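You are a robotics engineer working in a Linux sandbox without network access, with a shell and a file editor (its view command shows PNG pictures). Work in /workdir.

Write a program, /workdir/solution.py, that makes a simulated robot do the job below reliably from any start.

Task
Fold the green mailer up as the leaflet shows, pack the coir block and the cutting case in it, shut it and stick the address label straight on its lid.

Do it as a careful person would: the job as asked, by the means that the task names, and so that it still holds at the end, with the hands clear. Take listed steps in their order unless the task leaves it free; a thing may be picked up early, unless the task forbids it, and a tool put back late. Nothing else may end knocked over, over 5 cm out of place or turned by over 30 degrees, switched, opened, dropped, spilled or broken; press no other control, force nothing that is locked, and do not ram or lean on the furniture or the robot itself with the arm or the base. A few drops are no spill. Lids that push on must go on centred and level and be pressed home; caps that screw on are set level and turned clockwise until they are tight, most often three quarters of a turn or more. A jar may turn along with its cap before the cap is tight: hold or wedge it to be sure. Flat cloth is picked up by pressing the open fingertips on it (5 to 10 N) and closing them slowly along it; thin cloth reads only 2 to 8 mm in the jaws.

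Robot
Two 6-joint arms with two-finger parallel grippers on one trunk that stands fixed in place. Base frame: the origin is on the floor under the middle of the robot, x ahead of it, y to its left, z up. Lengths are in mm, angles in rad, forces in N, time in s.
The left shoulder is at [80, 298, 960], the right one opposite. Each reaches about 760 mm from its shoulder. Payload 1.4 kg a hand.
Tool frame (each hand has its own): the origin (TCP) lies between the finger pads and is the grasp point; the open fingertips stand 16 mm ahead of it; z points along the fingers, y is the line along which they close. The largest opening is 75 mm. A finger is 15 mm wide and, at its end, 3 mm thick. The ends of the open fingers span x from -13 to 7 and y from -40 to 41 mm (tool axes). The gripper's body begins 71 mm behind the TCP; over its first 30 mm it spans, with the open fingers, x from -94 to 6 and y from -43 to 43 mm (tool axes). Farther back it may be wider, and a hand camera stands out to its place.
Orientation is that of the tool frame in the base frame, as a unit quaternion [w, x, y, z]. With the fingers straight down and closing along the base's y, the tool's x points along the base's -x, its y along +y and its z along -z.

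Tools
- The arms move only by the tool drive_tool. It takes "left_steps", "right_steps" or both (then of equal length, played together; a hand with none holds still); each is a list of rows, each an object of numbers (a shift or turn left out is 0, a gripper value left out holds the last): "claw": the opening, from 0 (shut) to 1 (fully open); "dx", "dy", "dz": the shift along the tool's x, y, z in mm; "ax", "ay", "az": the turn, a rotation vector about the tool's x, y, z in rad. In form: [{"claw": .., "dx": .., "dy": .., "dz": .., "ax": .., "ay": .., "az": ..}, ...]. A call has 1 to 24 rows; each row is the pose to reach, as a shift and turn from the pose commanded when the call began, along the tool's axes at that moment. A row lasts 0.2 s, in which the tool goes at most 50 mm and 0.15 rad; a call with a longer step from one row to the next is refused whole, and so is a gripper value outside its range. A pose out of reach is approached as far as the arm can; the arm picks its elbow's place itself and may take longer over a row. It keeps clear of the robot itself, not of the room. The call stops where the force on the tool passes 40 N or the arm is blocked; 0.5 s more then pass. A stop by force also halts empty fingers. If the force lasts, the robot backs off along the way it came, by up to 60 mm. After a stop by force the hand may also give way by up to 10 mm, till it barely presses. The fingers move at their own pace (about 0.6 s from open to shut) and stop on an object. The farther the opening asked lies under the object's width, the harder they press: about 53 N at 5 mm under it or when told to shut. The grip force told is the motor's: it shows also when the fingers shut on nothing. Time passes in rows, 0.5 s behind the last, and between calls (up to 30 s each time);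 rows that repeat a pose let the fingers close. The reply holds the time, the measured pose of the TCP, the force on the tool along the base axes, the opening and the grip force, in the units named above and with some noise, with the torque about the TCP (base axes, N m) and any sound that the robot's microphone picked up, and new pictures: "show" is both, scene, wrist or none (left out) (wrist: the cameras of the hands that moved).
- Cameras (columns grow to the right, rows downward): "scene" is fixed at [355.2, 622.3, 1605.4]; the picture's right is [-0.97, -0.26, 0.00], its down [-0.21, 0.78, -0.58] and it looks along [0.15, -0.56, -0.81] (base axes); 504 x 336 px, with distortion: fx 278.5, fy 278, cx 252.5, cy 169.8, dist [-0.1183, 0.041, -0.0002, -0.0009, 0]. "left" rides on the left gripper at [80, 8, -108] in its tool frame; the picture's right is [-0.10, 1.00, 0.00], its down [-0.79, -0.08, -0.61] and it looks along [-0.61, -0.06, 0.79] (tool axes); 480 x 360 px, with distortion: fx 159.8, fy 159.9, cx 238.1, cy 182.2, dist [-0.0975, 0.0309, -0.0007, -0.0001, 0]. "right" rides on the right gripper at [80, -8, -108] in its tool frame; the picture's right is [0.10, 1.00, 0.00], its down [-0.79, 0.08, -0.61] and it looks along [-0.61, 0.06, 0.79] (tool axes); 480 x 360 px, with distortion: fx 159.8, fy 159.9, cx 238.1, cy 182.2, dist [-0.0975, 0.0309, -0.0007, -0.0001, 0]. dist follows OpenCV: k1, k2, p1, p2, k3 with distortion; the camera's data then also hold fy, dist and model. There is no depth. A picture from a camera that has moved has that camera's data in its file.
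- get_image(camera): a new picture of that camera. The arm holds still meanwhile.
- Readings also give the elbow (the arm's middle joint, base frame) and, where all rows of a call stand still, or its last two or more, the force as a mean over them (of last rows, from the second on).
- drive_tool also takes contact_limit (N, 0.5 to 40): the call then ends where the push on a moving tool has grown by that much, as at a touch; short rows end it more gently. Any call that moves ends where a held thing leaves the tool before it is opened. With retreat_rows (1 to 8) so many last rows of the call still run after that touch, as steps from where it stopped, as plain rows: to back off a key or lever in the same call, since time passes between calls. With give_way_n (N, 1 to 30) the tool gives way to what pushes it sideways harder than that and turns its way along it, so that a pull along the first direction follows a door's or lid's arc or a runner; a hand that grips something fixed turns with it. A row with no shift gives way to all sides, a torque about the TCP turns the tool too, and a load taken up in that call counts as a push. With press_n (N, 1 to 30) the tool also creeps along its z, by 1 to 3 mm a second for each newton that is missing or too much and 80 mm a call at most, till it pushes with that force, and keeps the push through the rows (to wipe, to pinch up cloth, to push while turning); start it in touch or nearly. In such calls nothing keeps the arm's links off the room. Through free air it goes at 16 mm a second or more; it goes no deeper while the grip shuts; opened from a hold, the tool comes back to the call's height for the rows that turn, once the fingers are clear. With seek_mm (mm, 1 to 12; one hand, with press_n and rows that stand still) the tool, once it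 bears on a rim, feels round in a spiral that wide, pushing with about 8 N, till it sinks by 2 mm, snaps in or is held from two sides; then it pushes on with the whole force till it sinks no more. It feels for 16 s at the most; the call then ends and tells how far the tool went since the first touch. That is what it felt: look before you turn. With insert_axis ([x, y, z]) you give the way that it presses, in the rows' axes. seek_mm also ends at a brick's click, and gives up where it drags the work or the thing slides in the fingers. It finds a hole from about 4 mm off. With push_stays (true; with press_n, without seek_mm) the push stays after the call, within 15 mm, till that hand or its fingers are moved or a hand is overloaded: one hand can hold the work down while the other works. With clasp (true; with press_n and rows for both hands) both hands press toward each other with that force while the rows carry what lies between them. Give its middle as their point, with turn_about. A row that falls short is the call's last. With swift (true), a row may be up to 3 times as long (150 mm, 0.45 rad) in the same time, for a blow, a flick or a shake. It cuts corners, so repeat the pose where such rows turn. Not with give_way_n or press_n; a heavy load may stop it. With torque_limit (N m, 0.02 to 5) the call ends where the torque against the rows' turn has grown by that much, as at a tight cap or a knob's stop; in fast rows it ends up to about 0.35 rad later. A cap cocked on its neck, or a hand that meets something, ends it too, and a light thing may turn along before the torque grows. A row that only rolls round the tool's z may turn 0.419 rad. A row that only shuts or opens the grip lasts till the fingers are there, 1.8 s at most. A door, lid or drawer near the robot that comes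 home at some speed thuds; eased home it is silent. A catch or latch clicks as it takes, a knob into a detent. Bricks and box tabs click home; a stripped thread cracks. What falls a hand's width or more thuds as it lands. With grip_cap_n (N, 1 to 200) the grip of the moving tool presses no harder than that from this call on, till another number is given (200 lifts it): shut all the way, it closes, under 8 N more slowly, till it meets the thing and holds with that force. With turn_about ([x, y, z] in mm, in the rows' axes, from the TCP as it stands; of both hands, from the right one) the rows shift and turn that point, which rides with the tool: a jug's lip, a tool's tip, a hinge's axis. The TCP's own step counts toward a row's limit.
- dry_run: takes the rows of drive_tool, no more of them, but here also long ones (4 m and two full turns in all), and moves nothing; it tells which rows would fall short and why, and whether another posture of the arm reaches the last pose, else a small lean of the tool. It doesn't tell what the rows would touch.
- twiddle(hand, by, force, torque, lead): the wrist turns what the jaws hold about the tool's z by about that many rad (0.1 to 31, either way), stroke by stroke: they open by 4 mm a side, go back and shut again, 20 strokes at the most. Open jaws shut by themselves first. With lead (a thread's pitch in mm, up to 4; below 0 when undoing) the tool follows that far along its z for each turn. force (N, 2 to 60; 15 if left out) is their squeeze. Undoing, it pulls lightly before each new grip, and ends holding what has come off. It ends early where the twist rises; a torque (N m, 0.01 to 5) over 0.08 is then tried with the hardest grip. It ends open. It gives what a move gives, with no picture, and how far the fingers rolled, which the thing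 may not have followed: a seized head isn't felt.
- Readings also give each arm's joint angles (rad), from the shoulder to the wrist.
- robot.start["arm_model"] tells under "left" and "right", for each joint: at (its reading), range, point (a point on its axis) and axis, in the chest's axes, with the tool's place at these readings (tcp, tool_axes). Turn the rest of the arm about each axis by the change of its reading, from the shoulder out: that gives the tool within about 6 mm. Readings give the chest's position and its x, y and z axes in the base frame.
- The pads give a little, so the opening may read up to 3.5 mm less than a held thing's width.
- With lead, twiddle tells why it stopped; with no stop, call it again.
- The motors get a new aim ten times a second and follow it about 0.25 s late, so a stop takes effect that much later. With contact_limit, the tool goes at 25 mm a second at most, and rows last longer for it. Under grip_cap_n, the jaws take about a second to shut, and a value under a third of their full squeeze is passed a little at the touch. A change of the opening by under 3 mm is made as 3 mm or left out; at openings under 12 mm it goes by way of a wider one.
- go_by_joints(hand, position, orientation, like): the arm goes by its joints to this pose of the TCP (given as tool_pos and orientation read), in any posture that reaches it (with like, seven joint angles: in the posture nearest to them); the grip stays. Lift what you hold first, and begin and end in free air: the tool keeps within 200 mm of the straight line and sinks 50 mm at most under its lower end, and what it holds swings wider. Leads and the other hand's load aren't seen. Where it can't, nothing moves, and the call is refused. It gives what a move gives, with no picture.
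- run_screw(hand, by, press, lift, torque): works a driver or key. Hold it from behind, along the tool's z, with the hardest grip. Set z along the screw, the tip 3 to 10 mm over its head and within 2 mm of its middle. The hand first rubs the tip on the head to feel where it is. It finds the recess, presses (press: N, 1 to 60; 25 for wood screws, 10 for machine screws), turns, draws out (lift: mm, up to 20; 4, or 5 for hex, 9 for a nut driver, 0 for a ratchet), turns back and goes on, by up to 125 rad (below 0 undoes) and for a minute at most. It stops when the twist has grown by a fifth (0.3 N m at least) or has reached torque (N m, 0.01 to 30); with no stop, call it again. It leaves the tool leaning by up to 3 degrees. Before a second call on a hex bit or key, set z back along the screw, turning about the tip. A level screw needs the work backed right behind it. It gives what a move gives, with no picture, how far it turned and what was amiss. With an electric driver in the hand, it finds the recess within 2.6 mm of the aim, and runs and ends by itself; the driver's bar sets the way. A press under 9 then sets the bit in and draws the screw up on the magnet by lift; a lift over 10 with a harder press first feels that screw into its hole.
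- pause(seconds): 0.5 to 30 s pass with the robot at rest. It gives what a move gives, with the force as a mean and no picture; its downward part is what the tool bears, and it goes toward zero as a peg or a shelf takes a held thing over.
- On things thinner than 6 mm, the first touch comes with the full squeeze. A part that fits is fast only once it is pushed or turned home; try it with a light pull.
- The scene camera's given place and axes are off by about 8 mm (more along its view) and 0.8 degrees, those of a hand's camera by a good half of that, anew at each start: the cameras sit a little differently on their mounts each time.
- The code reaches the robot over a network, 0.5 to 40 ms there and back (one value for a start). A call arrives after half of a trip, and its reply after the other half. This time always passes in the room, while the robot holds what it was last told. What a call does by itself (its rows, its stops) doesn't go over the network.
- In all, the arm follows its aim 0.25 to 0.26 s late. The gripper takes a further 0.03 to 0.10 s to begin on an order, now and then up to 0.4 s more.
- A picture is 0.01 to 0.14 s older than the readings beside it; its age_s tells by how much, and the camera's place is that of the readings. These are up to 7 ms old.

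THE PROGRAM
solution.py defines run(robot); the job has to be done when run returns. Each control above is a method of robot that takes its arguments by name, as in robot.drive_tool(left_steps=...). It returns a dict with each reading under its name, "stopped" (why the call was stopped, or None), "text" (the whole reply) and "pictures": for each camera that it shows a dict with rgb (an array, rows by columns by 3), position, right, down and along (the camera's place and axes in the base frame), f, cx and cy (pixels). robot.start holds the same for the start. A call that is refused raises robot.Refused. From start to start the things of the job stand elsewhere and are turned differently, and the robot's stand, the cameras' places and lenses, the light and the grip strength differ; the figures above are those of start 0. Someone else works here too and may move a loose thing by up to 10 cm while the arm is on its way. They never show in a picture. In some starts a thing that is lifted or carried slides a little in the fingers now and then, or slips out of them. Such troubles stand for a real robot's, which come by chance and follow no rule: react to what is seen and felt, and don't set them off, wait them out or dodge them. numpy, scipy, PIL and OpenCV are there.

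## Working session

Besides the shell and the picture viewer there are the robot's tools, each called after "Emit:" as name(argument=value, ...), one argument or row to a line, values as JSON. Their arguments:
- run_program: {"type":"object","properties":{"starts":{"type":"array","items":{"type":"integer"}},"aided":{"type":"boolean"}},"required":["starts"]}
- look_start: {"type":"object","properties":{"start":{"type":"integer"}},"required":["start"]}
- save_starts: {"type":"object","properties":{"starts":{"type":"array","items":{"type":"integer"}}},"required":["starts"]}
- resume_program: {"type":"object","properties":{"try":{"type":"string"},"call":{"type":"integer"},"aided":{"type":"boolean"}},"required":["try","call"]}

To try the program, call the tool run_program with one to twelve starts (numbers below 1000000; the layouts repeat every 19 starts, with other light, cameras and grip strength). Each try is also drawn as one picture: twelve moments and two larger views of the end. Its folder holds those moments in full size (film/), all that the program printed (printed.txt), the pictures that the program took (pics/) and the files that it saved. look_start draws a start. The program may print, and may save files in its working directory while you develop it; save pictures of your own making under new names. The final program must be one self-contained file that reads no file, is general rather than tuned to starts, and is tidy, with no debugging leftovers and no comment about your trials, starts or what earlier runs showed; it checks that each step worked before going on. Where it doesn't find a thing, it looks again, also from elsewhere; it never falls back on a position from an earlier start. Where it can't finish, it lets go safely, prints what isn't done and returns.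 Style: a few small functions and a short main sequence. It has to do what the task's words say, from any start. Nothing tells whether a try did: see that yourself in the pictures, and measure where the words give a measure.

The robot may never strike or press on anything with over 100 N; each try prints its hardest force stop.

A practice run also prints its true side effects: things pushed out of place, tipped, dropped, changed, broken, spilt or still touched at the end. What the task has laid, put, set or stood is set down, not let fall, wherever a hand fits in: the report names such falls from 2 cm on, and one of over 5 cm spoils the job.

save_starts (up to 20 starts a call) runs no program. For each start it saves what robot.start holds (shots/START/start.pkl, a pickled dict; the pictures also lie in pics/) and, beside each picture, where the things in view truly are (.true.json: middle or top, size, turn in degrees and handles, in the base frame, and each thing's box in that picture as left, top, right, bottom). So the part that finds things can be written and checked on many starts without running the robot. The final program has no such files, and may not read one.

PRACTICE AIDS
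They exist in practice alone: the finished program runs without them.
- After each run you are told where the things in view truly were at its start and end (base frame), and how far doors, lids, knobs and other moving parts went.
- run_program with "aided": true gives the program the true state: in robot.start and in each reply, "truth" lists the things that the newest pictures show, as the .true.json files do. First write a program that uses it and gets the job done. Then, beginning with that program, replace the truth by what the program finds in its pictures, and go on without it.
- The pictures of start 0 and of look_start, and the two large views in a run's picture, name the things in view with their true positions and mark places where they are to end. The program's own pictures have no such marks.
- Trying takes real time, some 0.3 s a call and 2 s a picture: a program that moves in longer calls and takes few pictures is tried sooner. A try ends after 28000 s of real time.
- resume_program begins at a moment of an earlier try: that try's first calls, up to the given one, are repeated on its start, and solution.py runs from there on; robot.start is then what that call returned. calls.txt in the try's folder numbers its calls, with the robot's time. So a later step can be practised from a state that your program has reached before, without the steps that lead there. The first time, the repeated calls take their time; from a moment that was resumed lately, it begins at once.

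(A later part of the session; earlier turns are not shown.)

View /workdir/tmp/c.png

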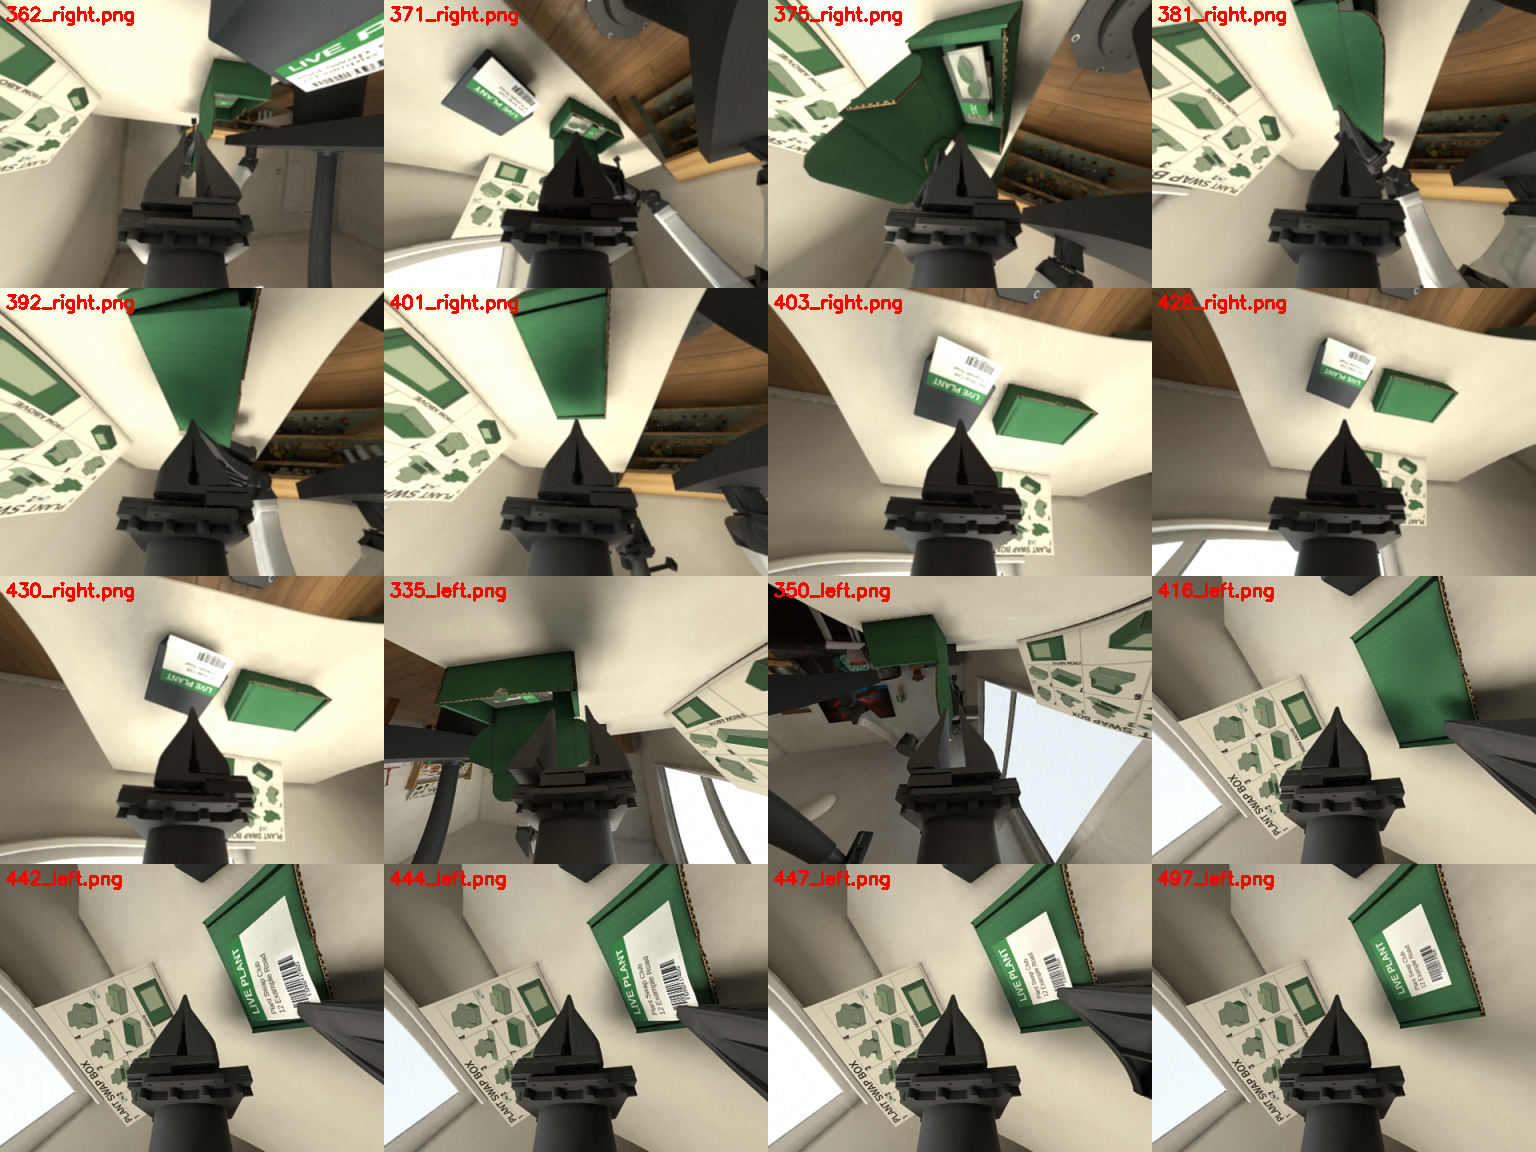

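```bash
cd /workdir && cmp solution.py final_v2.py; grep -n "open(\|pickle\|import \|print(" solution.py; grep -n "#" solution.py | grep -v -- "-----" | cut -c1-170
```

```text
6:from contextlib import suppress
7:from dataclasses import dataclass, replace
8:from functools import partial
9:from itertools import product
11:import cv2
12:import numpy as np
13:from numpy.linalg import norm
14:from scipy.optimize import least_squares
15:from scipy.spatial import cKDTree
16:from scipy.spatial.transform import Rotation
2068:        print('Not done: the label is not straight')
2150:            print(f'{step.__name__}: {trouble}')
2163:        print('Not done:', ', '.join(step.__name__.replace('_', ' ') for step in steps))
127:WRIST = vec(-44, 0, -182.6)                                  # from the fingertips, in the hand's axes
130:STIFFNESS = vec(80, 80, 80, 10, 10, 10) * 1000               # N mm / rad
131:FRICTION = vec(4.4, 13, 9, 8, 7.5, 7.5) / 1000               # rad by which a motor trails its command
132:PLAY = vec(2.7, 1, 0.5, 0.3, 1.2, 1.2) / 1000                # rad by which a joint trails its motor
133:HAND = np.array([(0, 1, -8, 9), (-12, 1, -30, 22), (-28, 1, -58, 38),          # x, side, z, radius
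209:        self.holds, self.grasped = None, 0                   # what it holds, and how thick that was
480:    match: float                                             # share of the outline that was seen where expected
591:WHITE_RIM = np.array([(u, v, -np.sign(u), 0) for u in (-35, 13) for v in range(-46, 47, 4)] +     # with inward normals
651:        self.angles = dict.fromkeys(PANELS, 0)               # of the mailer's hinges
653:        self.things = {}                                     # poses of block, case and label
655:        self.edge = self.end = None                          # x of the table's front edge, y of its left end
684:                for arm in self.arms:                        # the robot now aims at where the hands are
766:        widest = 70 if self.angles['lid'] > 60 else 180      # a shut mailer looks the same turned round
815:    beyond = 700 + 0.3 * (z - TABLE) - x                     # the leaflet stands behind the work
925:            middle = vec(450, 150 * arm.side, 800)           # amid the work, the fingertips are read nearly right
1761:        if start[0] < -11 and not block_drawn:               # it goes the same way as the case
1871:    flip: float                                              # the label's turn on the lid
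1997:    except Trouble:                                          # a label that hangs askew hides much of the mailer
2014:    with suppress(Trouble):                                  # from here on the label sticks
2073:STEPS = {                                                    # each with the hinges that it may leave half bent
```

Emit:
run_program(
  starts=[115,117,118,102,103,105,106,107,108,123,120,111],
)

```text
start 115: the program ran to its end; ended at 920 s after 432 calls; force stops 0; side effects: none; picture: runs/116_start115/film.png
truly, at the start (base frame, mm): green mailer middle [459.0, 185.0, 736.0], turned -107.0 degrees; coir block middle [328.0, 377.0, 743.0], turned 101.0 degrees; green mailer inside top [463.0, 184.0, 738.0], turned -107.0 degrees; cutting case middle [597.0, 492.0, 743.0], turned -92.0 degrees; address label middle [519.0, -181.0, 810.0], turned -115.0 degrees; green mailer right front ear middle [350.0, 98.0, 736.0], turned to -0.0 degrees (shut 90.0, open 0.0); green mailer right inner wall middle [404.0, 3.0, 736.0], turned to -0.0 degrees (shut 90.0, open 0.0); green mailer right wall top middle [413.0, 33.0, 736.0], turned to -0.0 degrees (shut 90.0, open 0.0); green mailer front wall middle [382.0, 208.0, 736.0], turned to 0.0 degrees (shut 90.0, open 0.0); green mailer left front ear middle [417.0, 318.0, 736.0], turned to -0.0 degrees (shut 90.0, open 0.0); green mailer right outer wall middle [423.0, 65.0, 736.0], turned to -0.0 degrees (shut 90.0, open 0.0); green mailer left outer wall middle [496.0, 305.0, 736.0], turned to -0.0 degrees (shut 90.0, open 0.0); green mailer right back ear middle [502.0, 52.0, 736.0], turned to 0.0 degrees (shut 90.0, open 0.0); green mailer left wall top middle [505.0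, 336.0, 736.0], turned to -0.0 degrees (shut 90.0, open 0.0); green mailer left inner wall middle [515.0, 367.0, 736.0], turned to -0.0 degrees (shut 90.0, open 0.0); green mailer back wall middle [537.0, 161.0, 736.0], turned to -0.0 degrees (shut 90.0, open 0.0)
truly, at the end (base frame, mm): green mailer inside top [489.0, -15.0, 738.0], turned -86.0 degrees; address label middle [488.0, -15.0, 795.0], turned -87.0 degrees; label feeder middle [563.0, -201.0, 772.0], turned -115.0 degrees; green mailer right wall top middle [492.0, -108.0, 796.0], turned to 87.9 degrees (shut 90.0, open 0.0); green mailer right outer wall middle [492.0, -111.0, 766.0], turned to 89.5 degrees (shut 90.0, open 0.0); green mailer left wall top middle [479.0, 77.0, 796.0], turned to 88.8 degrees (shut 90.0, open 0.0); green mailer right inner wall middle [492.0, -104.0, 767.0], turned to 91.4 degrees (shut 90.0, open 0.0); green mailer right lid wing middle [492.0, -98.0, 772.0], turned to 94.6 degrees (shut 90.0, open 0.0); green mailer left outer wall middle [478.0, 80.0, 766.0], turned to 89.5 degrees (shut 90.0, open 0.0); green mailer left inner wall middle [479.0, 73.0, 767.0], turned to 90.5 degrees (shut 90.0, open 0.0)
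truly, parts that move: green mailer right front ear turns from 90 (shut) to 0 (open) degrees: -0 at the start, -32.9 to 152.5 on the way, 89.4 at the end; green mailer right inner wall turns from 90 (shut) to 0 (open) degrees: -0 at the start, -0 to 110.4 on the way, 91.4 at the end; green mailer right wall top turns from 90 (shut) to 0 (open) degrees: -0 at the start, -0.2 to 99 on the way, 87.9 at the end; green mailer front wall turns from 90 (shut) to 0 (open) degrees: 0 at the start, 0 to 149.8 on the way, 89.3 at the end; green mailer left front ear turns from 90 (shut) to 0 (open) degrees: -0 at the start, -32.9 to 154.8 on the way, 89.4 at the end; green mailer right outer wall turns from 90 (shut) to 0 (open) degrees: -0 at the start, -0.4 to 90.4 on the way, 89.5 at the end; green mailer left outer wall turns from 90 (shut) to 0 (open) degrees: -0 at the start, -5.3 to 90.4 on the way, 89.5 at the end; green mailer right back ear turns from 90 (shut) to 0 (open) degrees: 0 at the start, -5.4 to 160.6 on the way, 89.5 at the end

start 117: the program ran to its end; ended at 953 s after 443 calls; force stops 0; side effects: none; picture: runs/116_start117/film.png
truly, at the start (base frame, mm): green mailer middle [493.0, 11.0, 736.0], turned -86.0 degrees; coir block middle [382.0, 246.0, 743.0], turned 113.0 degrees; green mailer inside top [497.0, 12.0, 738.0], turned -86.0 degrees; cutting case middle [548.0, 414.0, 743.0], turned -24.0 degrees; address label middle [489.0, -334.0, 810.0], turned -73.0 degrees; green mailer right front ear middle [422.0, -109.0, 736.0], turned to -0.0 degrees (shut 90.0, open 0.0); green mailer front wall middle [412.0, 5.0, 736.0], turned to 0.0 degrees (shut 90.0, open 0.0); green mailer right outer wall middle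 [502.0, -114.0, 736.0], turned to -0.0 degrees (shut 90.0, open 0.0); green mailer right wall top middle [504.0, -147.0, 736.0], turned to -0.0 degrees (shut 90.0, open 0.0); green mailer left front ear middle [405.0, 120.0, 736.0], turned to -0.0 degrees (shut 90.0, open 0.0); green mailer right inner wall middle [507.0, -179.0, 736.0], turned to -0.0 degrees (shut 90.0, open 0.0); green mailer right back ear middle [580.0, -97.0, 736.0], turned to 0.0 degrees (shut 90.0, open 0.0); green mailer left outer wall middle [483.0, 136.0, 736.0], turned to -0.0 degrees (shut 90.0, open 0.0); green mailer left wall top middle [481.0, 169.0, 736.0], turned to -0.0 degrees (shut 90.0, open 0.0); green mailer back wall middle [574.0, 17.0, 736.0], turned to -0.0 degrees (shut 90.0, open 0.0); green mailer left inner wall middle [479.0, 201.0, 736.0], turned to -0.0 degrees (shut 90.0, open 0.0)
truly, at the end (base frame, mm): green mailer inside top [508.0, -53.0, 738.0], turned -89.0 degrees; address label middle [505.0, -54.0, 795.0], turned -88.0 degrees; label feeder middle [535.0, -320.0, 772.0], turned -73.0 degrees; green mailer right wall top middle [506.0, -146.0, 796.0], turned to 87.6 degrees (shut 90.0, open 0.0); green mailer right outer wall middle [506.0, -149.0, 766.0], turned to 89.5 degrees (shut 90.0, open 0.0); green mailer right inner wall middle [506.0, -142.0, 767.0], turned to 91.7 degrees (shut 90.0, open 0.0); green mailer right lid wing middle [507.0, -137.0, 772.0], turned to 92.0 degrees (shut 90.0, open 0.0); green mailer front wall middle [452.0, -54.0, 766.0], turned to 89.3 degrees (shut 90.0, open 0.0); green mailer tuck flap middle [455.0, -54.0, 765.0], turned to 88.1 degrees (shut 90.0, open 0.0); green mailer lid middle [505.0, -53.0, 793.0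], turned to 91.5 degrees (shut 90.0, open 0.0); green mailer left wall top middle [503.0, 40.0, 796.0], turned to 86.7 degrees (shut 90.0, open 0.0); green mailer left front ear middle [473.0, 39.0, 765.0], turned to 89.4 degrees (shut 90.0, open 0.0)
truly, parts that move: green mailer right front ear turns from 90 (shut) to 0 (open) degrees: -0 at the start, -31.3 to 153.7 on the way, 89.4 at the end; green mailer front wall turns from 90 (shut) to 0 (open) degrees: 0 at the start, 0 to 149.5 on the way, 89.3 at the end; green mailer right outer wall turns from 90 (shut) to 0 (open) degrees: -0 at the start, -2.7 to 90.4 on the way, 89.5 at the end; green mailer right wall top turns from 90 (shut) to 0 (open) degrees: -0 at the start, -0.1 to 98.9 on the way, 87.6 at the end; green mailer left front ear turns from 90 (shut) to 0 (open) degrees: -0 at the start, -31.3 to 154.7 on the way, 89.4 at the end; green mailer right inner wall turns from 90 (shut) to 0 (open) degrees: -0 at the start, -0 to 110.8 on the way, 91.7 at the end; green mailer right back ear turns from 90 (shut) to 0 (open) degrees: 0 at the start, -6.5 to 160.2 on the way, 89.5 at the end; green mailer left outer wall turns from 90 (shut) to 0 (open) degrees: -0 at the start, -5.8 to 90.4 on the way, 89.5 at the end
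clear_table: the fingers did not get round the cutting case

start 118: the program ran to its end; ended at 1041 s after 485 calls; force stops 0; side effects: none; picture: runs/116_start118/film.png
truly, at the start (base frame, mm): green mailer middle [491.0, 171.0, 736.0], turned -161.0 degrees; coir block middle [415.0, 470.0, 743.0], turned 130.0 degrees; green mailer inside top [492.0, 167.0, 738.0], turned -161.0 degrees; cutting case middle [574.0, 413.0, 743.0], turned 163.0 degrees; address label middle [378.0, -250.0, 810.0], turned -98.0 degrees; green mailer right inner wall middle [311.0, 108.0, 736.0], turned to -0.0 degrees (shut 90.0, open 0.0); green mailer right wall top middle [341.0, 119.0, 736.0], turned to -0.0 degrees (shut 90.0, open 0.0); green mailer right back ear middle [409.0, 58.0, 736.0], turned to 0.0 degrees (shut 90.0, open 0.0); green mailer right outer wall middle [372.0, 129.0, 736.0], turned to -0.0 degrees (shut 90.0, open 0.0); green mailer right lid wing middle [444.0, -16.0, 736.0], turned to 0.0 degrees (shut 90.0, open 0.0); green mailer right front ear middle [356.0, 208.0, 736.0], turned to -0.0 degrees (shut 90.0, open 0.0); green mailer back wall middle [518.0, 94.0, 736.0], turned to -0.0 degrees (shut 90.0, open 0.0); green mailer lid middle [544.0, 19.0, 736.0], turned to -0.0 degrees (shut 90.0, open 0.0); label feeder middle [426.0, -257.0, 772.0], turned -98.0 degrees; green mailer tuck flap middle [569.0, -52.0, 736.0], turned to -0.0 degrees (shut 90.0, open 0.0); green mailer front wall middle [464.0, 247.0, 736.0], turned to 0.0 degrees (shut 90.0, open 0.0)
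truly, at the end (base frame, mm): green mailer inside top [508.0, -35.0, 738.0], turned -83.0 degrees; address label middle [508.0, -36.0, 795.0], turned -85.0 degrees; label feeder middle [424.0, -258.0, 772.0], turned -97.0 degrees; green mailer right wall top middle [515.0, -127.0, 796.0], turned to 87.3 degrees (shut 90.0, open 0.0); green mailer right outer wall middle [515.0, -131.0, 766.0], turned to 89.5 degrees (shut 90.0, open 0.0); green mailer right inner wall middle [515.0, -124.0, 767.0], turned to 92.0 degrees (shut 90.0, open 0.0); green mailer right lid wing middle [515.0, -118.0, 772.0], turned to 91.9 degrees (shut 90.0, open 0.0); green mailer left wall top middle [492.0, 57.0, 796.0], turned to 86.1 degrees (shut 90.0, open 0.0); green mailer left outer wall middle [492.0, 60.0, 766.0], turned to 89.5 degrees (shut 90.0, open 0.0); green mailer left inner wall middle [493.0, 53.0, 767.0], turned to 93.2 degrees (shut 90.0, open 0.0); green mailer front wall middle [452.0, -42.0, 766.0], turned to 89.3 degrees (shut 90.0, open 0.0); green mailer tuck flap middle [455.0, -41.0, 765.0], turned to 88.1 degrees (shut 90.0, open 0.0); green mailer lid middle [504.0, -35.0, 793.0], turned to 91.5 degrees (shut 90.0, open 0.0)
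truly, parts that move: green mailer right inner wall turns from 90 (shut) to 0 (open) degrees: -0 at the start, -0 to 110 on the way, 92 at the end; green mailer right wall top turns from 90 (shut) to 0 (open) degrees: -0 at the start, -0.1 to 98.5 on the way, 87.3 at the end; green mailer right back ear turns from 90 (shut) to 0 (open) degrees: 0 at the start, -5.8 to 161.5 on the way, 89.5 at the end; green mailer right outer wall turns from 90 (shut) to 0 (open) degrees: -0 at the start, -0.4 to 90.5 on the way, 89.5 at the end; green mailer right lid wing turns from 90 (shut) to 0 (open) degrees: 0 at the start, 0 to 156.3 on the way, 91.9 at the end; green mailer right front ear turns from 90 (shut) to 0 (open) degrees: -0 at the start, -32.9 to 155.4 on the way, 89.4 at the end; green mailer back wall turns from 90 (shut) to 0 (open) degrees: -0 at the start, -0 to 91.3 on the way, 91.2 at the end; green mailer lid turns from 90 (shut) to 0 (open) degrees: -0 at the start, -13.8 to 91.5 on the way, 91.5 at the end
fold_right_side: the flap has slid in the left hand

start 102: the program ran to its end; ended at 959 s after 449 calls; force stops 1, the hardest at 40 N; side effects: none; picture: runs/116_start102/film.png
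truly, at the start (base frame, mm): green mailer middle [480.0, 72.0, 736.0], turned -80.0 degrees; coir block middle [536.0, 462.0, 743.0], turned 24.0 degrees; green mailer inside top [484.0, 72.0, 738.0], turned -80.0 degrees; cutting case middle [569.0, 329.0, 743.0], turned 177.0 degrees; address label middle [472.0, -315.0, 810.0], turned -74.0 degrees; green mailer right front ear middle [421.0, -55.0, 736.0], turned to -0.0 degrees (shut 90.0, open 0.0); green mailer front wall middle [401.0, 58.0, 736.0], turned to -0.0 degrees (shut 90.0, open 0.0); green mailer right outer wall middle [502.0, -52.0, 736.0], turned to -0.0 degrees (shut 90.0, open 0.0); green mailer right wall top middle [507.0, -84.0, 736.0], turned to -0.0 degrees (shut 90.0, open 0.0); green mailer right inner wall middle [513.0, -116.0, 736.0], turned to -0.0 degrees (shut 90.0, open 0.0); green mailer left front ear middle [382.0, 171.0, 736.0], turned to -0.0 degrees (shut 90.0, open 0.0); green mailer left inner wall middle [448.0, 259.0, 736.0], turned to -0.0 degrees (shut 90.0, open 0.0); green mailer right back ear middle [578.0, -28.0, 736.0], turned to 0.0 degrees (shut 90.0, open 0.0); label feeder middle [519.0, -302.0, 772.0], turned -74.0 degrees; green mailer left outer wall middle [459.0, 195.0, 736.0], turned to -0.0 degrees (shut 90.0, open 0.0); green mailer back wall middle [560.0, 85.0, 736.0], turned to -0.0 degrees (shut 90.0, open 0.0)
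truly, at the end (base frame, mm): green mailer inside top [502.0, -64.0, 738.0], turned -93.0 degrees; address label middle [498.0, -67.0, 795.0], turned -93.0 degrees; label feeder middle [519.0, -302.0, 772.0], turned -74.0 degrees; green mailer right wall top middle [493.0, -156.0, 796.0], turned to 85.0 degrees (shut 90.0, open 0.0); green mailer right front ear middle [464.0, -155.0, 765.0], turned to 89.4 degrees (shut 90.0, open 0.0); green mailer right outer wall middle [493.0, -160.0, 766.0], turned to 89.5 degrees (shut 90.0, open 0.0); green mailer right inner wall middle [493.0, -152.0, 767.0], turned to 94.3 degrees (shut 90.0, open 0.0); green mailer right lid wing middle [495.0, -147.0, 772.0], turned to 92.2 degrees (shut 90.0, open 0.0); green mailer front wall middle [446.0, -61.0, 766.0], turned to 89.3 degrees (shut 90.0, open 0.0); green mailer tuck flap middle [449.0, -61.0, 765.0], turned to 88.1 degrees (shut 90.0, open 0.0); green mailer lid middle [498.0, -64.0, 793.0], turned to 91.5 degrees (shut 90.0, open 0.0); green mailer left wall top middle [503.0, 29.0, 796.0], turned to 88.4 degrees (shut 90.0, open 0.0)
truly, parts that move: green mailer right front ear turns from 90 (shut) to 0 (open) degrees: -0 at the start, -29.6 to 152.2 on the way, 89.4 at the end; green mailer front wall turns from 90 (shut) to 0 (open) degrees: -0 at the start, -0 to 149.1 on the way, 89.3 at the end; green mailer right outer wall turns from 90 (shut) to 0 (open) degrees: -0 at the start, -1.5 to 90.4 on the way, 89.5 at the end; green mailer right wall top turns from 90 (shut) to 0 (open) degrees: -0 at the start, -0.1 to 99 on the way, 85 at the end; green mailer right inner wall turns from 90 (shut) to 0 (open) degrees: -0 at the start, -0 to 110.9 on the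 way, 94.3 at the end; green mailer left front ear turns from 90 (shut) to 0 (open) degrees: -0 at the start, -29.6 to 152.1 on the way, 89.4 at the end; green mailer left inner wall turns from 90 (shut) to 0 (open) degrees: -0 at the start, -4 to 110.2 on the way, 90.9 at the end; green mailer right back ear turns from 90 (shut) to 0 (open) degrees: 0 at the start, -6.2 to 158.1 on the way, 89.5 at the end
crease_walls: the front wall is not in the right hand

start 103: the program ran to its end; ended at 863 s after 402 calls; force stops 0; side effects: none; picture: runs/116_start103/film.png
truly, at the start (base frame, mm): green mailer middle [422.0, 158.0, 736.0], turned -81.0 degrees; coir block middle [365.0, 491.0, 743.0], turned 52.0 degrees; green mailer inside top [426.0, 158.0, 738.0], turned -81.0 degrees; cutting case middle [599.0, 391.0, 743.0], turned 122.0 degrees; address label middle [529.0, -189.0, 810.0], turned -125.0 degrees; green mailer right front ear middle [361.0, 32.0, 736.0], turned to -0.0 degrees (shut 90.0, open 0.0); green mailer front wall middle [342.0, 145.0, 736.0], turned to 0.0 degrees (shut 90.0, open 0.0); green mailer right outer wall middle [441.0, 34.0, 736.0], turned to -0.0 degrees (shut 90.0, open 0.0); green mailer right wall top middle [447.0, 1.0, 736.0], turned to -0.0 degrees (shut 90.0, open 0.0); green mailer right inner wall middle [452.0, -30.0, 736.0], turned to -0.0 degrees (shut 90.0, open 0.0); green mailer left front ear middle [325.0, 259.0, 736.0], turned to -0.0 degrees (shut 90.0, open 0.0); green mailer left inner wall middle [392.0, 346.0, 736.0], turned to -0.0 degrees (shut 90.0, open 0.0); green mailer left wall top middle [397.0, 314.0, 736.0], turned to -0.0 degrees (shut 90.0, open 0.0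); green mailer left outer wall middle [402.0, 282.0, 736.0], turned to -0.0 degrees (shut 90.0, open 0.0); green mailer left back ear middle [482.0, 284.0, 736.0], turned to 0.0 degrees (shut 90.0, open 0.0); green mailer right back ear middle [518.0, 57.0, 736.0], turned to 0.0 degrees (shut 90.0, open 0.0)
truly, at the end (base frame, mm): green mailer inside top [491.0, -19.0, 738.0], turned -85.0 degrees; address label middle [491.0, -21.0, 795.0], turned -86.0 degrees; label feeder middle [568.0, -217.0, 772.0], turned -125.0 degrees; green mailer right wall top middle [496.0, -112.0, 796.0], turned to 89.3 degrees (shut 90.0, open 0.0); green mailer right outer wall middle [496.0, -115.0, 766.0], turned to 89.5 degrees (shut 90.0, open 0.0); green mailer left wall top middle [478.0, 73.0, 796.0], turned to 85.7 degrees (shut 90.0, open 0.0); green mailer right inner wall middle [495.0, -108.0, 767.0], turned to 90.0 degrees (shut 90.0, open 0.0); green mailer right lid wing middle [496.0, -102.0, 772.0], turned to 94.2 degrees (shut 90.0, open 0.0); green mailer left front ear middle [449.0, 70.0, 765.0], turned to 89.4 degrees (shut 90.0, open 0.0); green mailer left outer wall middle [478.0, 76.0, 766.0], turned to 89.5 degrees (shut 90.0, open 0.0); green mailer left inner wall middle [479.0, 69.0, 767.0], turned to 93.6 degrees (shut 90.0, open 0.0)
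truly, parts that move: green mailer right front ear turns from 90 (shut) to 0 (open) degrees: -0 at the start, -32.6 to 151.5 on the way, 89.4 at the end; green mailer front wall turns from 90 (shut) to 0 (open) degrees: 0 at the start, 0 to 149.8 on the way, 89.3 at the end; green mailer right outer wall turns from 90 (shut) to 0 (open) degrees: -0 at the start, -3.4 to 90.4 on the way, 89.5 at the end; green mailer right wall top turns from 90 (shut) to 0 (open) degrees: -0 at the start, -0.1 to 98.9 on the way, 89.3 at the end; green mailer right inner wall turns from 90 (shut) to 0 (open) degrees: -0 at the start, -0 to 110.1 on the way, 90 at the end; green mailer left front ear turns from 90 (shut) to 0 (open) degrees: -0 at the start, -32.6 to 155 on the way, 89.4 at the end; green mailer left inner wall turns from 90 (shut) to 0 (open) degrees: -0 at the start, -4.1 to 109.9 on the way, 93.6 at the end; green mailer left wall top turns from 90 (shut) to 0 (open) degrees: -0 at the start, -4.7 to 99.2 on the way, 85.7 at the end

start 105: the program ran to its end; ended at 963 s after 450 calls; force stops 0; side effects: none; picture: runs/116_start105/film.png
truly, at the start (base frame, mm): green mailer middle [379.0, 11.0, 736.0], turned -122.0 degrees; coir block middle [319.0, 303.0, 743.0], turned 48.0 degrees; green mailer inside top [382.0, 9.0, 738.0], turned -122.0 degrees; cutting case middle [476.0, 376.0, 743.0], turned 69.0 degrees; address label middle [463.0, -340.0, 810.0], turned -95.0 degrees; green mailer left front ear middle [371.0, 151.0, 736.0], turned to -0.0 degrees (shut 90.0, open 0.0); green mailer right outer wall middle [313.0, -95.0, 736.0], turned to -0.0 degrees (shut 90.0, open 0.0); green mailer right wall top middle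 [296.0, -123.0, 736.0], turned to -0.0 degrees (shut 90.0, open 0.0); green mailer right inner wall middle [279.0, -151.0, 736.0], turned to 0.0 degrees (shut 90.0, open 0.0); green mailer right back ear middle [386.0, -128.0, 736.0], turned to 0.0 degrees (shut 90.0, open 0.0); green mailer right front ear middle [251.0, -45.0, 736.0], turned to -0.0 degrees (shut 90.0, open 0.0); green mailer left wall top middle [462.0, 146.0, 736.0], turned to -0.0 degrees (shut 90.0, open 0.0); green mailer left outer wall middle [445.0, 118.0, 736.0], turned to -0.0 degrees (shut 90.0, open 0.0); green mailer left inner wall middle [479.0, 173.0, 736.0], turned to -0.0 degrees (shut 90.0, open 0.0); green mailer front wall middle [310.0, 54.0, 736.0], turned to 0.0 degrees (shut 90.0, open 0.0); green mailer back wall middle [448.0, -31.0, 736.0], turned to -0.0 degrees (shut 90.0, open 0.0)
truly, at the end (base frame, mm): green mailer inside top [496.0, -55.0, 738.0], turned -90.0 degrees; address label middle [494.0, -54.0, 795.0], turned -89.0 degrees; label feeder middle [511.0, -344.0, 772.0], turned -95.0 degrees; green mailer right wall top middle [492.0, -148.0, 796.0], turned to 87.5 degrees (shut 90.0, open 0.0); green mailer right outer wall middle [492.0, -151.0, 766.0], turned to 89.5 degrees (shut 90.0, open 0.0); green mailer right inner wall middle [492.0, -144.0, 767.0], turned to 91.8 degrees (shut 90.0, open 0.0); green mailer right lid wing middle [493.0, -140.0, 772.0], turned to 90.2 degrees (shut 90.0, open 0.0); green mailer front wall middle [440.0, -55.0, 766.0], turned to 89.3 degrees (shut 90.0, open 0.0); green mailer tuck flap middle [443.0, -55.0, 765.0], turned to 88.1 degrees (shut 90.0, open 0.0); green mailer lid middle [492.0, -55.0, 793.0],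 turned to 91.4 degrees (shut 90.0, open 0.0); green mailer left wall top middle [492.0, 37.0, 796.0], turned to 86.0 degrees (shut 90.0, open 0.0); green mailer left front ear middle [463.0, 37.0, 765.0], turned to 89.4 degrees (shut 90.0, open 0.0)
truly, parts that move: green mailer left front ear turns from 90 (shut) to 0 (open) degrees: -0 at the start, -30.1 to 155.7 on the way, 89.4 at the end; green mailer right outer wall turns from 90 (shut) to 0 (open) degrees: -0 at the start, -0.7 to 90.4 on the way, 89.5 at the end; green mailer right wall top turns from 90 (shut) to 0 (open) degrees: -0 at the start, -0.1 to 98.8 on the way, 87.5 at the end; green mailer right inner wall turns from 90 (shut) to 0 (open) degrees: 0 at the start, 0 to 110 on the way, 91.8 at the end; green mailer right back ear turns from 90 (shut) to 0 (open) degrees: 0 at the start, -6 to 162.5 on the way, 89.5 at the end; green mailer right front ear turns from 90 (shut) to 0 (open) degrees: -0 at the start, -30.1 to 156.2 on the way, 89.4 at the end; green mailer left wall top turns from 90 (shut) to 0 (open) degrees: -0 at the start, -3.7 to 99.2 on the way, 86 at the end; green mailer left outer wall turns from 90 (shut) to 0 (open) degrees: -0 at the start, -6.2 to 90.4 on the way, 89.5 at the end
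clear_table: the cutting case is not in the hand

start 106: the program ran to its end; ended at 917 s after 424 calls; force stops 0; side effects: none; picture: runs/116_start106/film.png
truly, at the start (base frame, mm): green mailer middle [405.0, 69.0, 736.0], turned -94.0 degrees; coir block middle [408.0, 389.0, 743.0], turned 51.0 degrees; green mailer inside top [409.0, 69.0, 738.0], turned -94.0 degrees; cutting case middle [583.0, 403.0, 743.0], turned 32.0 degrees; address label middle [457.0, -289.0, 810.0], turned -53.0 degrees; green mailer right front ear middle [317.0, -39.0, 736.0], turned to -0.0 degrees (shut 90.0, open 0.0); green mailer front wall middle [325.0, 75.0, 736.0], turned to 0.0 degrees (shut 90.0, open 0.0); green mailer right outer wall middle [396.0, -56.0, 736.0], turned to -0.0 degrees (shut 90.0, open 0.0); green mailer right wall top middle [393.0, -89.0, 736.0], turned to -0.0 degrees (shut 90.0, open 0.0); green mailer right inner wall middle [391.0, -121.0, 736.0], turned to -0.0 degrees (shut 90.0, open 0.0); green mailer right back ear middle [476.0, -52.0, 736.0], turned to 0.0 degrees (shut 90.0, open 0.0); green mailer left front ear middle [335.0, 190.0, 736.0], turned to -0.0 degrees (shut 90.0, open 0.0); green mailer back wall middle [486.0, 63.0, 736.0], turned to -0.0 degrees (shut 90.0, open 0.0); green mailer left outer wall middle [415.0, 194.0, 736.0], turned to -0.0 degrees (shut 90.0, open 0.0); green mailer right lid wing middle [557.0, -49.0, 736.0], turned to 0.0 degrees (shut 90.0, open 0.0); green mailer left wall top middle [418.0, 227.0, 736.0], turned to -0.0 degrees (shut 90.0, open 0.0)
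truly, at the end (base frame, mm): green mailer inside top [491.0, -44.0, 738.0], turned -85.0 degrees; address label middle [491.0, -45.0, 795.0], turned -85.0 degrees; label feeder middle [496.0, -260.0, 772.0], turned -53.0 degrees; green mailer right wall top middle [495.0, -137.0, 796.0], turned to 86.8 degrees (shut 90.0, open 0.0); green mailer right outer wall middle [496.0, -140.0, 766.0], turned to 89.5 degrees (shut 90.0, open 0.0); green mailer right inner wall middle [495.0, -133.0, 767.0], turned to 92.5 degrees (shut 90.0, open 0.0); green mailer right lid wing middle [496.0, -127.0, 772.0], turned to 93.5 degrees (shut 90.0, open 0.0); green mailer left wall top middle [479.0, 48.0, 796.0], turned to 86.5 degrees (shut 90.0, open 0.0); green mailer front wall middle [436.0, -49.0, 766.0], turned to 89.3 degrees (shut 90.0, open 0.0); green mailer tuck flap middle [439.0, -49.0, 765.0], turned to 88.1 degrees (shut 90.0, open 0.0); green mailer left front ear middle [450.0, 45.0, 765.0], turned to 89.4 degrees (shut 90.0, open 0.0); green mailer lid middle [488.0, -45.0, 793.0], turned to 91.5 degrees (shut 90.0, open 0.0); green mailer left outer wall middle [479.0, 51.0, 766.0], turned to 89.5 degrees (shut 90.0, open 0.0); green mailer left inner wall middle [479.0, 44.0, 767.0], turned to 92.8 degrees (shut 90.0, open 0.0)
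truly, parts that move: green mailer right front ear turns from 90 (shut) to 0 (open) degrees: -0 at the start, -31.6 to 152.7 on the way, 89.4 at the end; green mailer front wall turns from 90 (shut) to 0 (open) degrees: 0 at the start, 0 to 149.7 on the way, 89.3 at the end; green mailer right outer wall turns from 90 (shut) to 0 (open) degrees: -0 at the start, -0.5 to 90.4 on the way, 89.5 at the end; green mailer right wall top turns from 90 (shut) to 0 (open) degrees: -0 at the start, -0.1 to 98.8 on the way, 86.8 at the end; green mailer right inner wall turns from 90 (shut) to 0 (open) degrees: -0 at the start, -0 to 109.9 on the way, 92.5 at the end; green mailer right back ear turns from 90 (shut) to 0 (open) degrees: 0 at the start, -6.1 to 160.1 on the way, 89.5 at the end; green mailer left front ear turns from 90 (shut) to 0 (open) degrees: -0 at the start, -31.6 to 153.5 on the way, 89.4 at the end; green mailer back wall turns from 90 (shut) to 0 (open) degrees: -0 at the start, -0 to 91.3 on the way, 91.2 at the end

start 107: the program ran to its end; ended at 995 s after 463 calls; force stops 0; side effects: none; picture: runs/116_start107/film.png
truly, at the start (base frame, mm): green mailer middle [511.0, 2.0, 736.0], turned 100.0 degrees; coir block middle [403.0, 390.0, 743.0], turned -118.0 degrees; green mailer inside top [507.0, 1.0, 738.0], turned 100.0 degrees; cutting case middle [617.0, 352.0, 743.0], turned 128.0 degrees; address label middle [502.0, -316.0, 810.0], turned -115.0 degrees; label feeder middle [546.0, -336.0, 772.0], turned -115.0 degrees; green mailer left lid wing middle [371.0, -131.0, 736.0], turned to 0.0 degrees (shut 90.0, open 0.0); green mailer left inner wall middle [544.0, -186.0, 736.0], turned to -0.0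 degrees (shut 90.0, open 0.0); green mailer left back ear middle [453.0, -125.0, 736.0], turned to 0.0 degrees (shut 90.0, open 0.0); green mailer left wall top middle [538.0, -154.0, 736.0], turned to -0.0 degrees (shut 90.0, open 0.0)
truly, at the end (base frame, mm): green mailer inside top [481.0, -33.0, 738.0], turned -83.0 degrees; address label middle [482.0, -32.0, 795.0], turned -83.0 degrees; label feeder middle [546.0, -336.0, 772.0], turned -116.0 degrees; green mailer right wall top middle [487.0, -126.0, 796.0], turned to 85.9 degrees (shut 90.0, open 0.0); green mailer right outer wall middle [488.0, -129.0, 766.0], turned to 89.5 degrees (shut 90.0, open 0.0); green mailer right inner wall middle [487.0, -122.0, 767.0], turned to 93.4 degrees (shut 90.0, open 0.0); green mailer right lid wing middle [487.0, -117.0, 772.0], turned to 92.1 degrees (shut 90.0, open 0.0); green mailer left wall top middle [466.0, 59.0, 796.0], turned to 89.1 degrees (shut 90.0, open 0.0); green mailer left front ear middle [437.0, 55.0, 765.0], turned to 89.4 degrees (shut 90.0, open 0.0); green mailer left outer wall middle [466.0, 62.0, 766.0], turned to 89.5 degrees (shut 90.0, open 0.0); green mailer left inner wall middle [466.0, 55.0, 767.0], turned to 90.2 degrees (shut 90.0, open 0.0); green mailer front wall middle [425.0, -40.0, 766.0], turned to 89.3 degrees (shut 90.0, open 0.0); green mailer tuck flap middle [428.0, -39.0, 765.0], turned to 88.1 degrees (shut 90.0, open 0.0); green mailer lid middle [477.0, -34.0, 793.0], turned to 91.5 degrees (shut 90.0, open 0.0)
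truly, parts that move: green mailer left lid wing turns from 90 (shut) to 0 (open) degrees: 0 at the start, 0 to 172 on the way, 103.3 at the end; green mailer left inner wall turns from 90 (shut) to 0 (open) degrees: -0 at the start, -3.9 to 110.5 on the way, 90.2 at the end; green mailer left back ear turns from 90 (shut) to 0 (open) degrees: 0 at the start, -1.1 to 157.4 on the way, 89.5 at the end; green mailer left wall top turns from 90 (shut) to 0 (open) degrees: -0 at the start, -4 to 99.4 on the way, 89.1 at the end; green mailer left outer wall turns from 90 (shut) to 0 (open) degrees: -0 at the start, -4.4 to 90.4 on the way, 89.5 at the end; green mailer right inner wall turns from 90 (shut) to 0 (open) degrees: -0 at the start, -0 to 110.6 on the way, 93.4 at the end; green mailer right wall top turns from 90 (shut) to 0 (open) degrees: -0 at the start, -0.2 to 98.8 on the way, 85.9 at the end; green mailer right back ear turns from 90 (shut) to 0 (open) degrees: 0 at the start, -6 to 157.3 on the way, 89.5 at the end
clear_table: the cutting case is not in the hand

start 108: the program ran to its end; ended at 934 s after 430 calls; force stops 1, the hardest at 40 N; side effects: none; picture: runs/116_start108/film.png
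truly, at the start (base frame, mm): green mailer middle [500.0, 85.0, 736.0], turned 61.0 degrees; coir block middle [432.0, 473.0, 743.0], turned 22.0 degrees; green mailer inside top [496.0, 87.0, 738.0], turned 61.0 degrees; cutting case middle [640.0, 396.0, 743.0], turned 90.0 degrees; address label middle [433.0, -247.0, 810.0], turned -113.0 degrees; green mailer left lid wing middle [308.0, 68.0, 736.0], turned to 0.0 degrees (shut 90.0, open 0.0); green mailer left back ear middle [375.0, 22.0, 736.0], turned to 0.0 degrees (shut 90.0, open 0.0); green mailer left inner wall middle [409.0, -82.0, 736.0], turned to -0.0 degrees (shut 90.0, open 0.0); green mailer left wall top middle [424.0, -54.0, 736.0], turned to -0.0 degrees (shut 90.0, open 0.0); green mailer left outer wall middle [440.0, -25.0, 736.0], turned to -0.0 degrees (shut 90.0, open 0.0); green mailer lid middle [359.0, 161.0, 736.0], turned to -0.0 degrees (shut 90.0, open 0.0); green mailer back wall middle [429.0, 124.0, 736.0], turned to -0.0 degrees (shut 90.0, open 0.0); green mailer tuck flap middle [292.0, 198.0, 736.0], turned to -0.0 degrees (shut 90.0, open 0.0); green mailer left front ear middle [515.0, -54.0, 736.0], turned to -0.0 degrees (shut 90.0, open 0.0); green mailer right lid wing middle [409.0, 255.0, 736.0], turned to 0.0 degrees (shut 90.0, open 0.0); label feeder middle [477.0, -266.0, 772.0], turned -113.0 degrees
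truly, at the end (base frame, mm): green mailer inside top [493.0, -50.0, 738.0], turned -90.0 degrees; address label middle [491.0, -52.0, 795.0], turned -93.0 degrees; label feeder middle [477.0, -265.0, 772.0], turned -113.0 degrees; green mailer right wall top middle [489.0, -143.0, 796.0], turned to 88.3 degrees (shut 90.0, open 0.0); green mailer right outer wall middle [489.0, -146.0, 766.0], turned to 89.5 degrees (shut 90.0, open 0.0); green mailer right inner wall middle [489.0, -139.0, 767.0], turned to 91.0 degrees (shut 90.0, open 0.0); green mailer right lid wing middle [490.0, -133.0, 772.0], turned to 93.5 degrees (shut 90.0, open 0.0); green mailer front wall middle [437.0, -50.0, 766.0], turned to 89.3 degrees (shut 90.0, open 0.0); green mailer tuck flap middle [440.0, -50.0, 765.0], turned to 88.1 degrees (shut 90.0, open 0.0); green mailer lid middle [489.0, -50.0, 793.0], turned to 91.5 degrees (shut 90.0, open 0.0); green mailer left wall top middle [489.0, 43.0, 796.0], turned to 85.1 degrees (shut 90.0, open 0.0); green mailer left front ear middle [460.0, 43.0, 765.0], turned to 89.4 degrees (shut 90.0, open 0.0); green mailer left outer wall middle [489.0, 46.0, 766.0], turned to 89.5 degrees (shut 90.0, open 0.0)
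truly, parts that move: green mailer left lid wing turns from 90 (shut) to 0 (open) degrees: 0 at the start, 0 to 172 on the way, 103.3 at the end; green mailer left back ear turns from 90 (shut) to 0 (open) degrees: 0 at the start, -1.2 to 151.3 on the way, 89.5 at the end; green mailer left inner wall turns from 90 (shut) to 0 (open) degrees: -0 at the start, -3.8 to 110.3 on the way, 94.2 at the end; green mailer left wall top turns from 90 (shut) to 0 (open) degrees: -0 at the start, -3.8 to 98.9 on the way, 85.1 at the end; green mailer left outer wall turns from 90 (shut) to 0 (open) degrees: -0 at the start, -3.8 to 90.4 on the way, 89.5 at the end; green mailer lid turns from 90 (shut) to 0 (open) degrees: -0 at the start, -14.3 to 91.5 on the way, 91.5 at the end; green mailer back wall turns from 90 (shut) to 0 (open) degrees: -0 at the start, -0 to 91.3 on the way, 91.2 at the end; green mailer tuck flap turns from 90 (shut) to 0 (open) degrees: -0 at the start, -6.2 to 144.8 on the way, 88.1 at the end

start 123: the program ran to its end; ended at 888 s after 410 calls; force stops 0; side effects: none; picture: runs/116_start123/film.png
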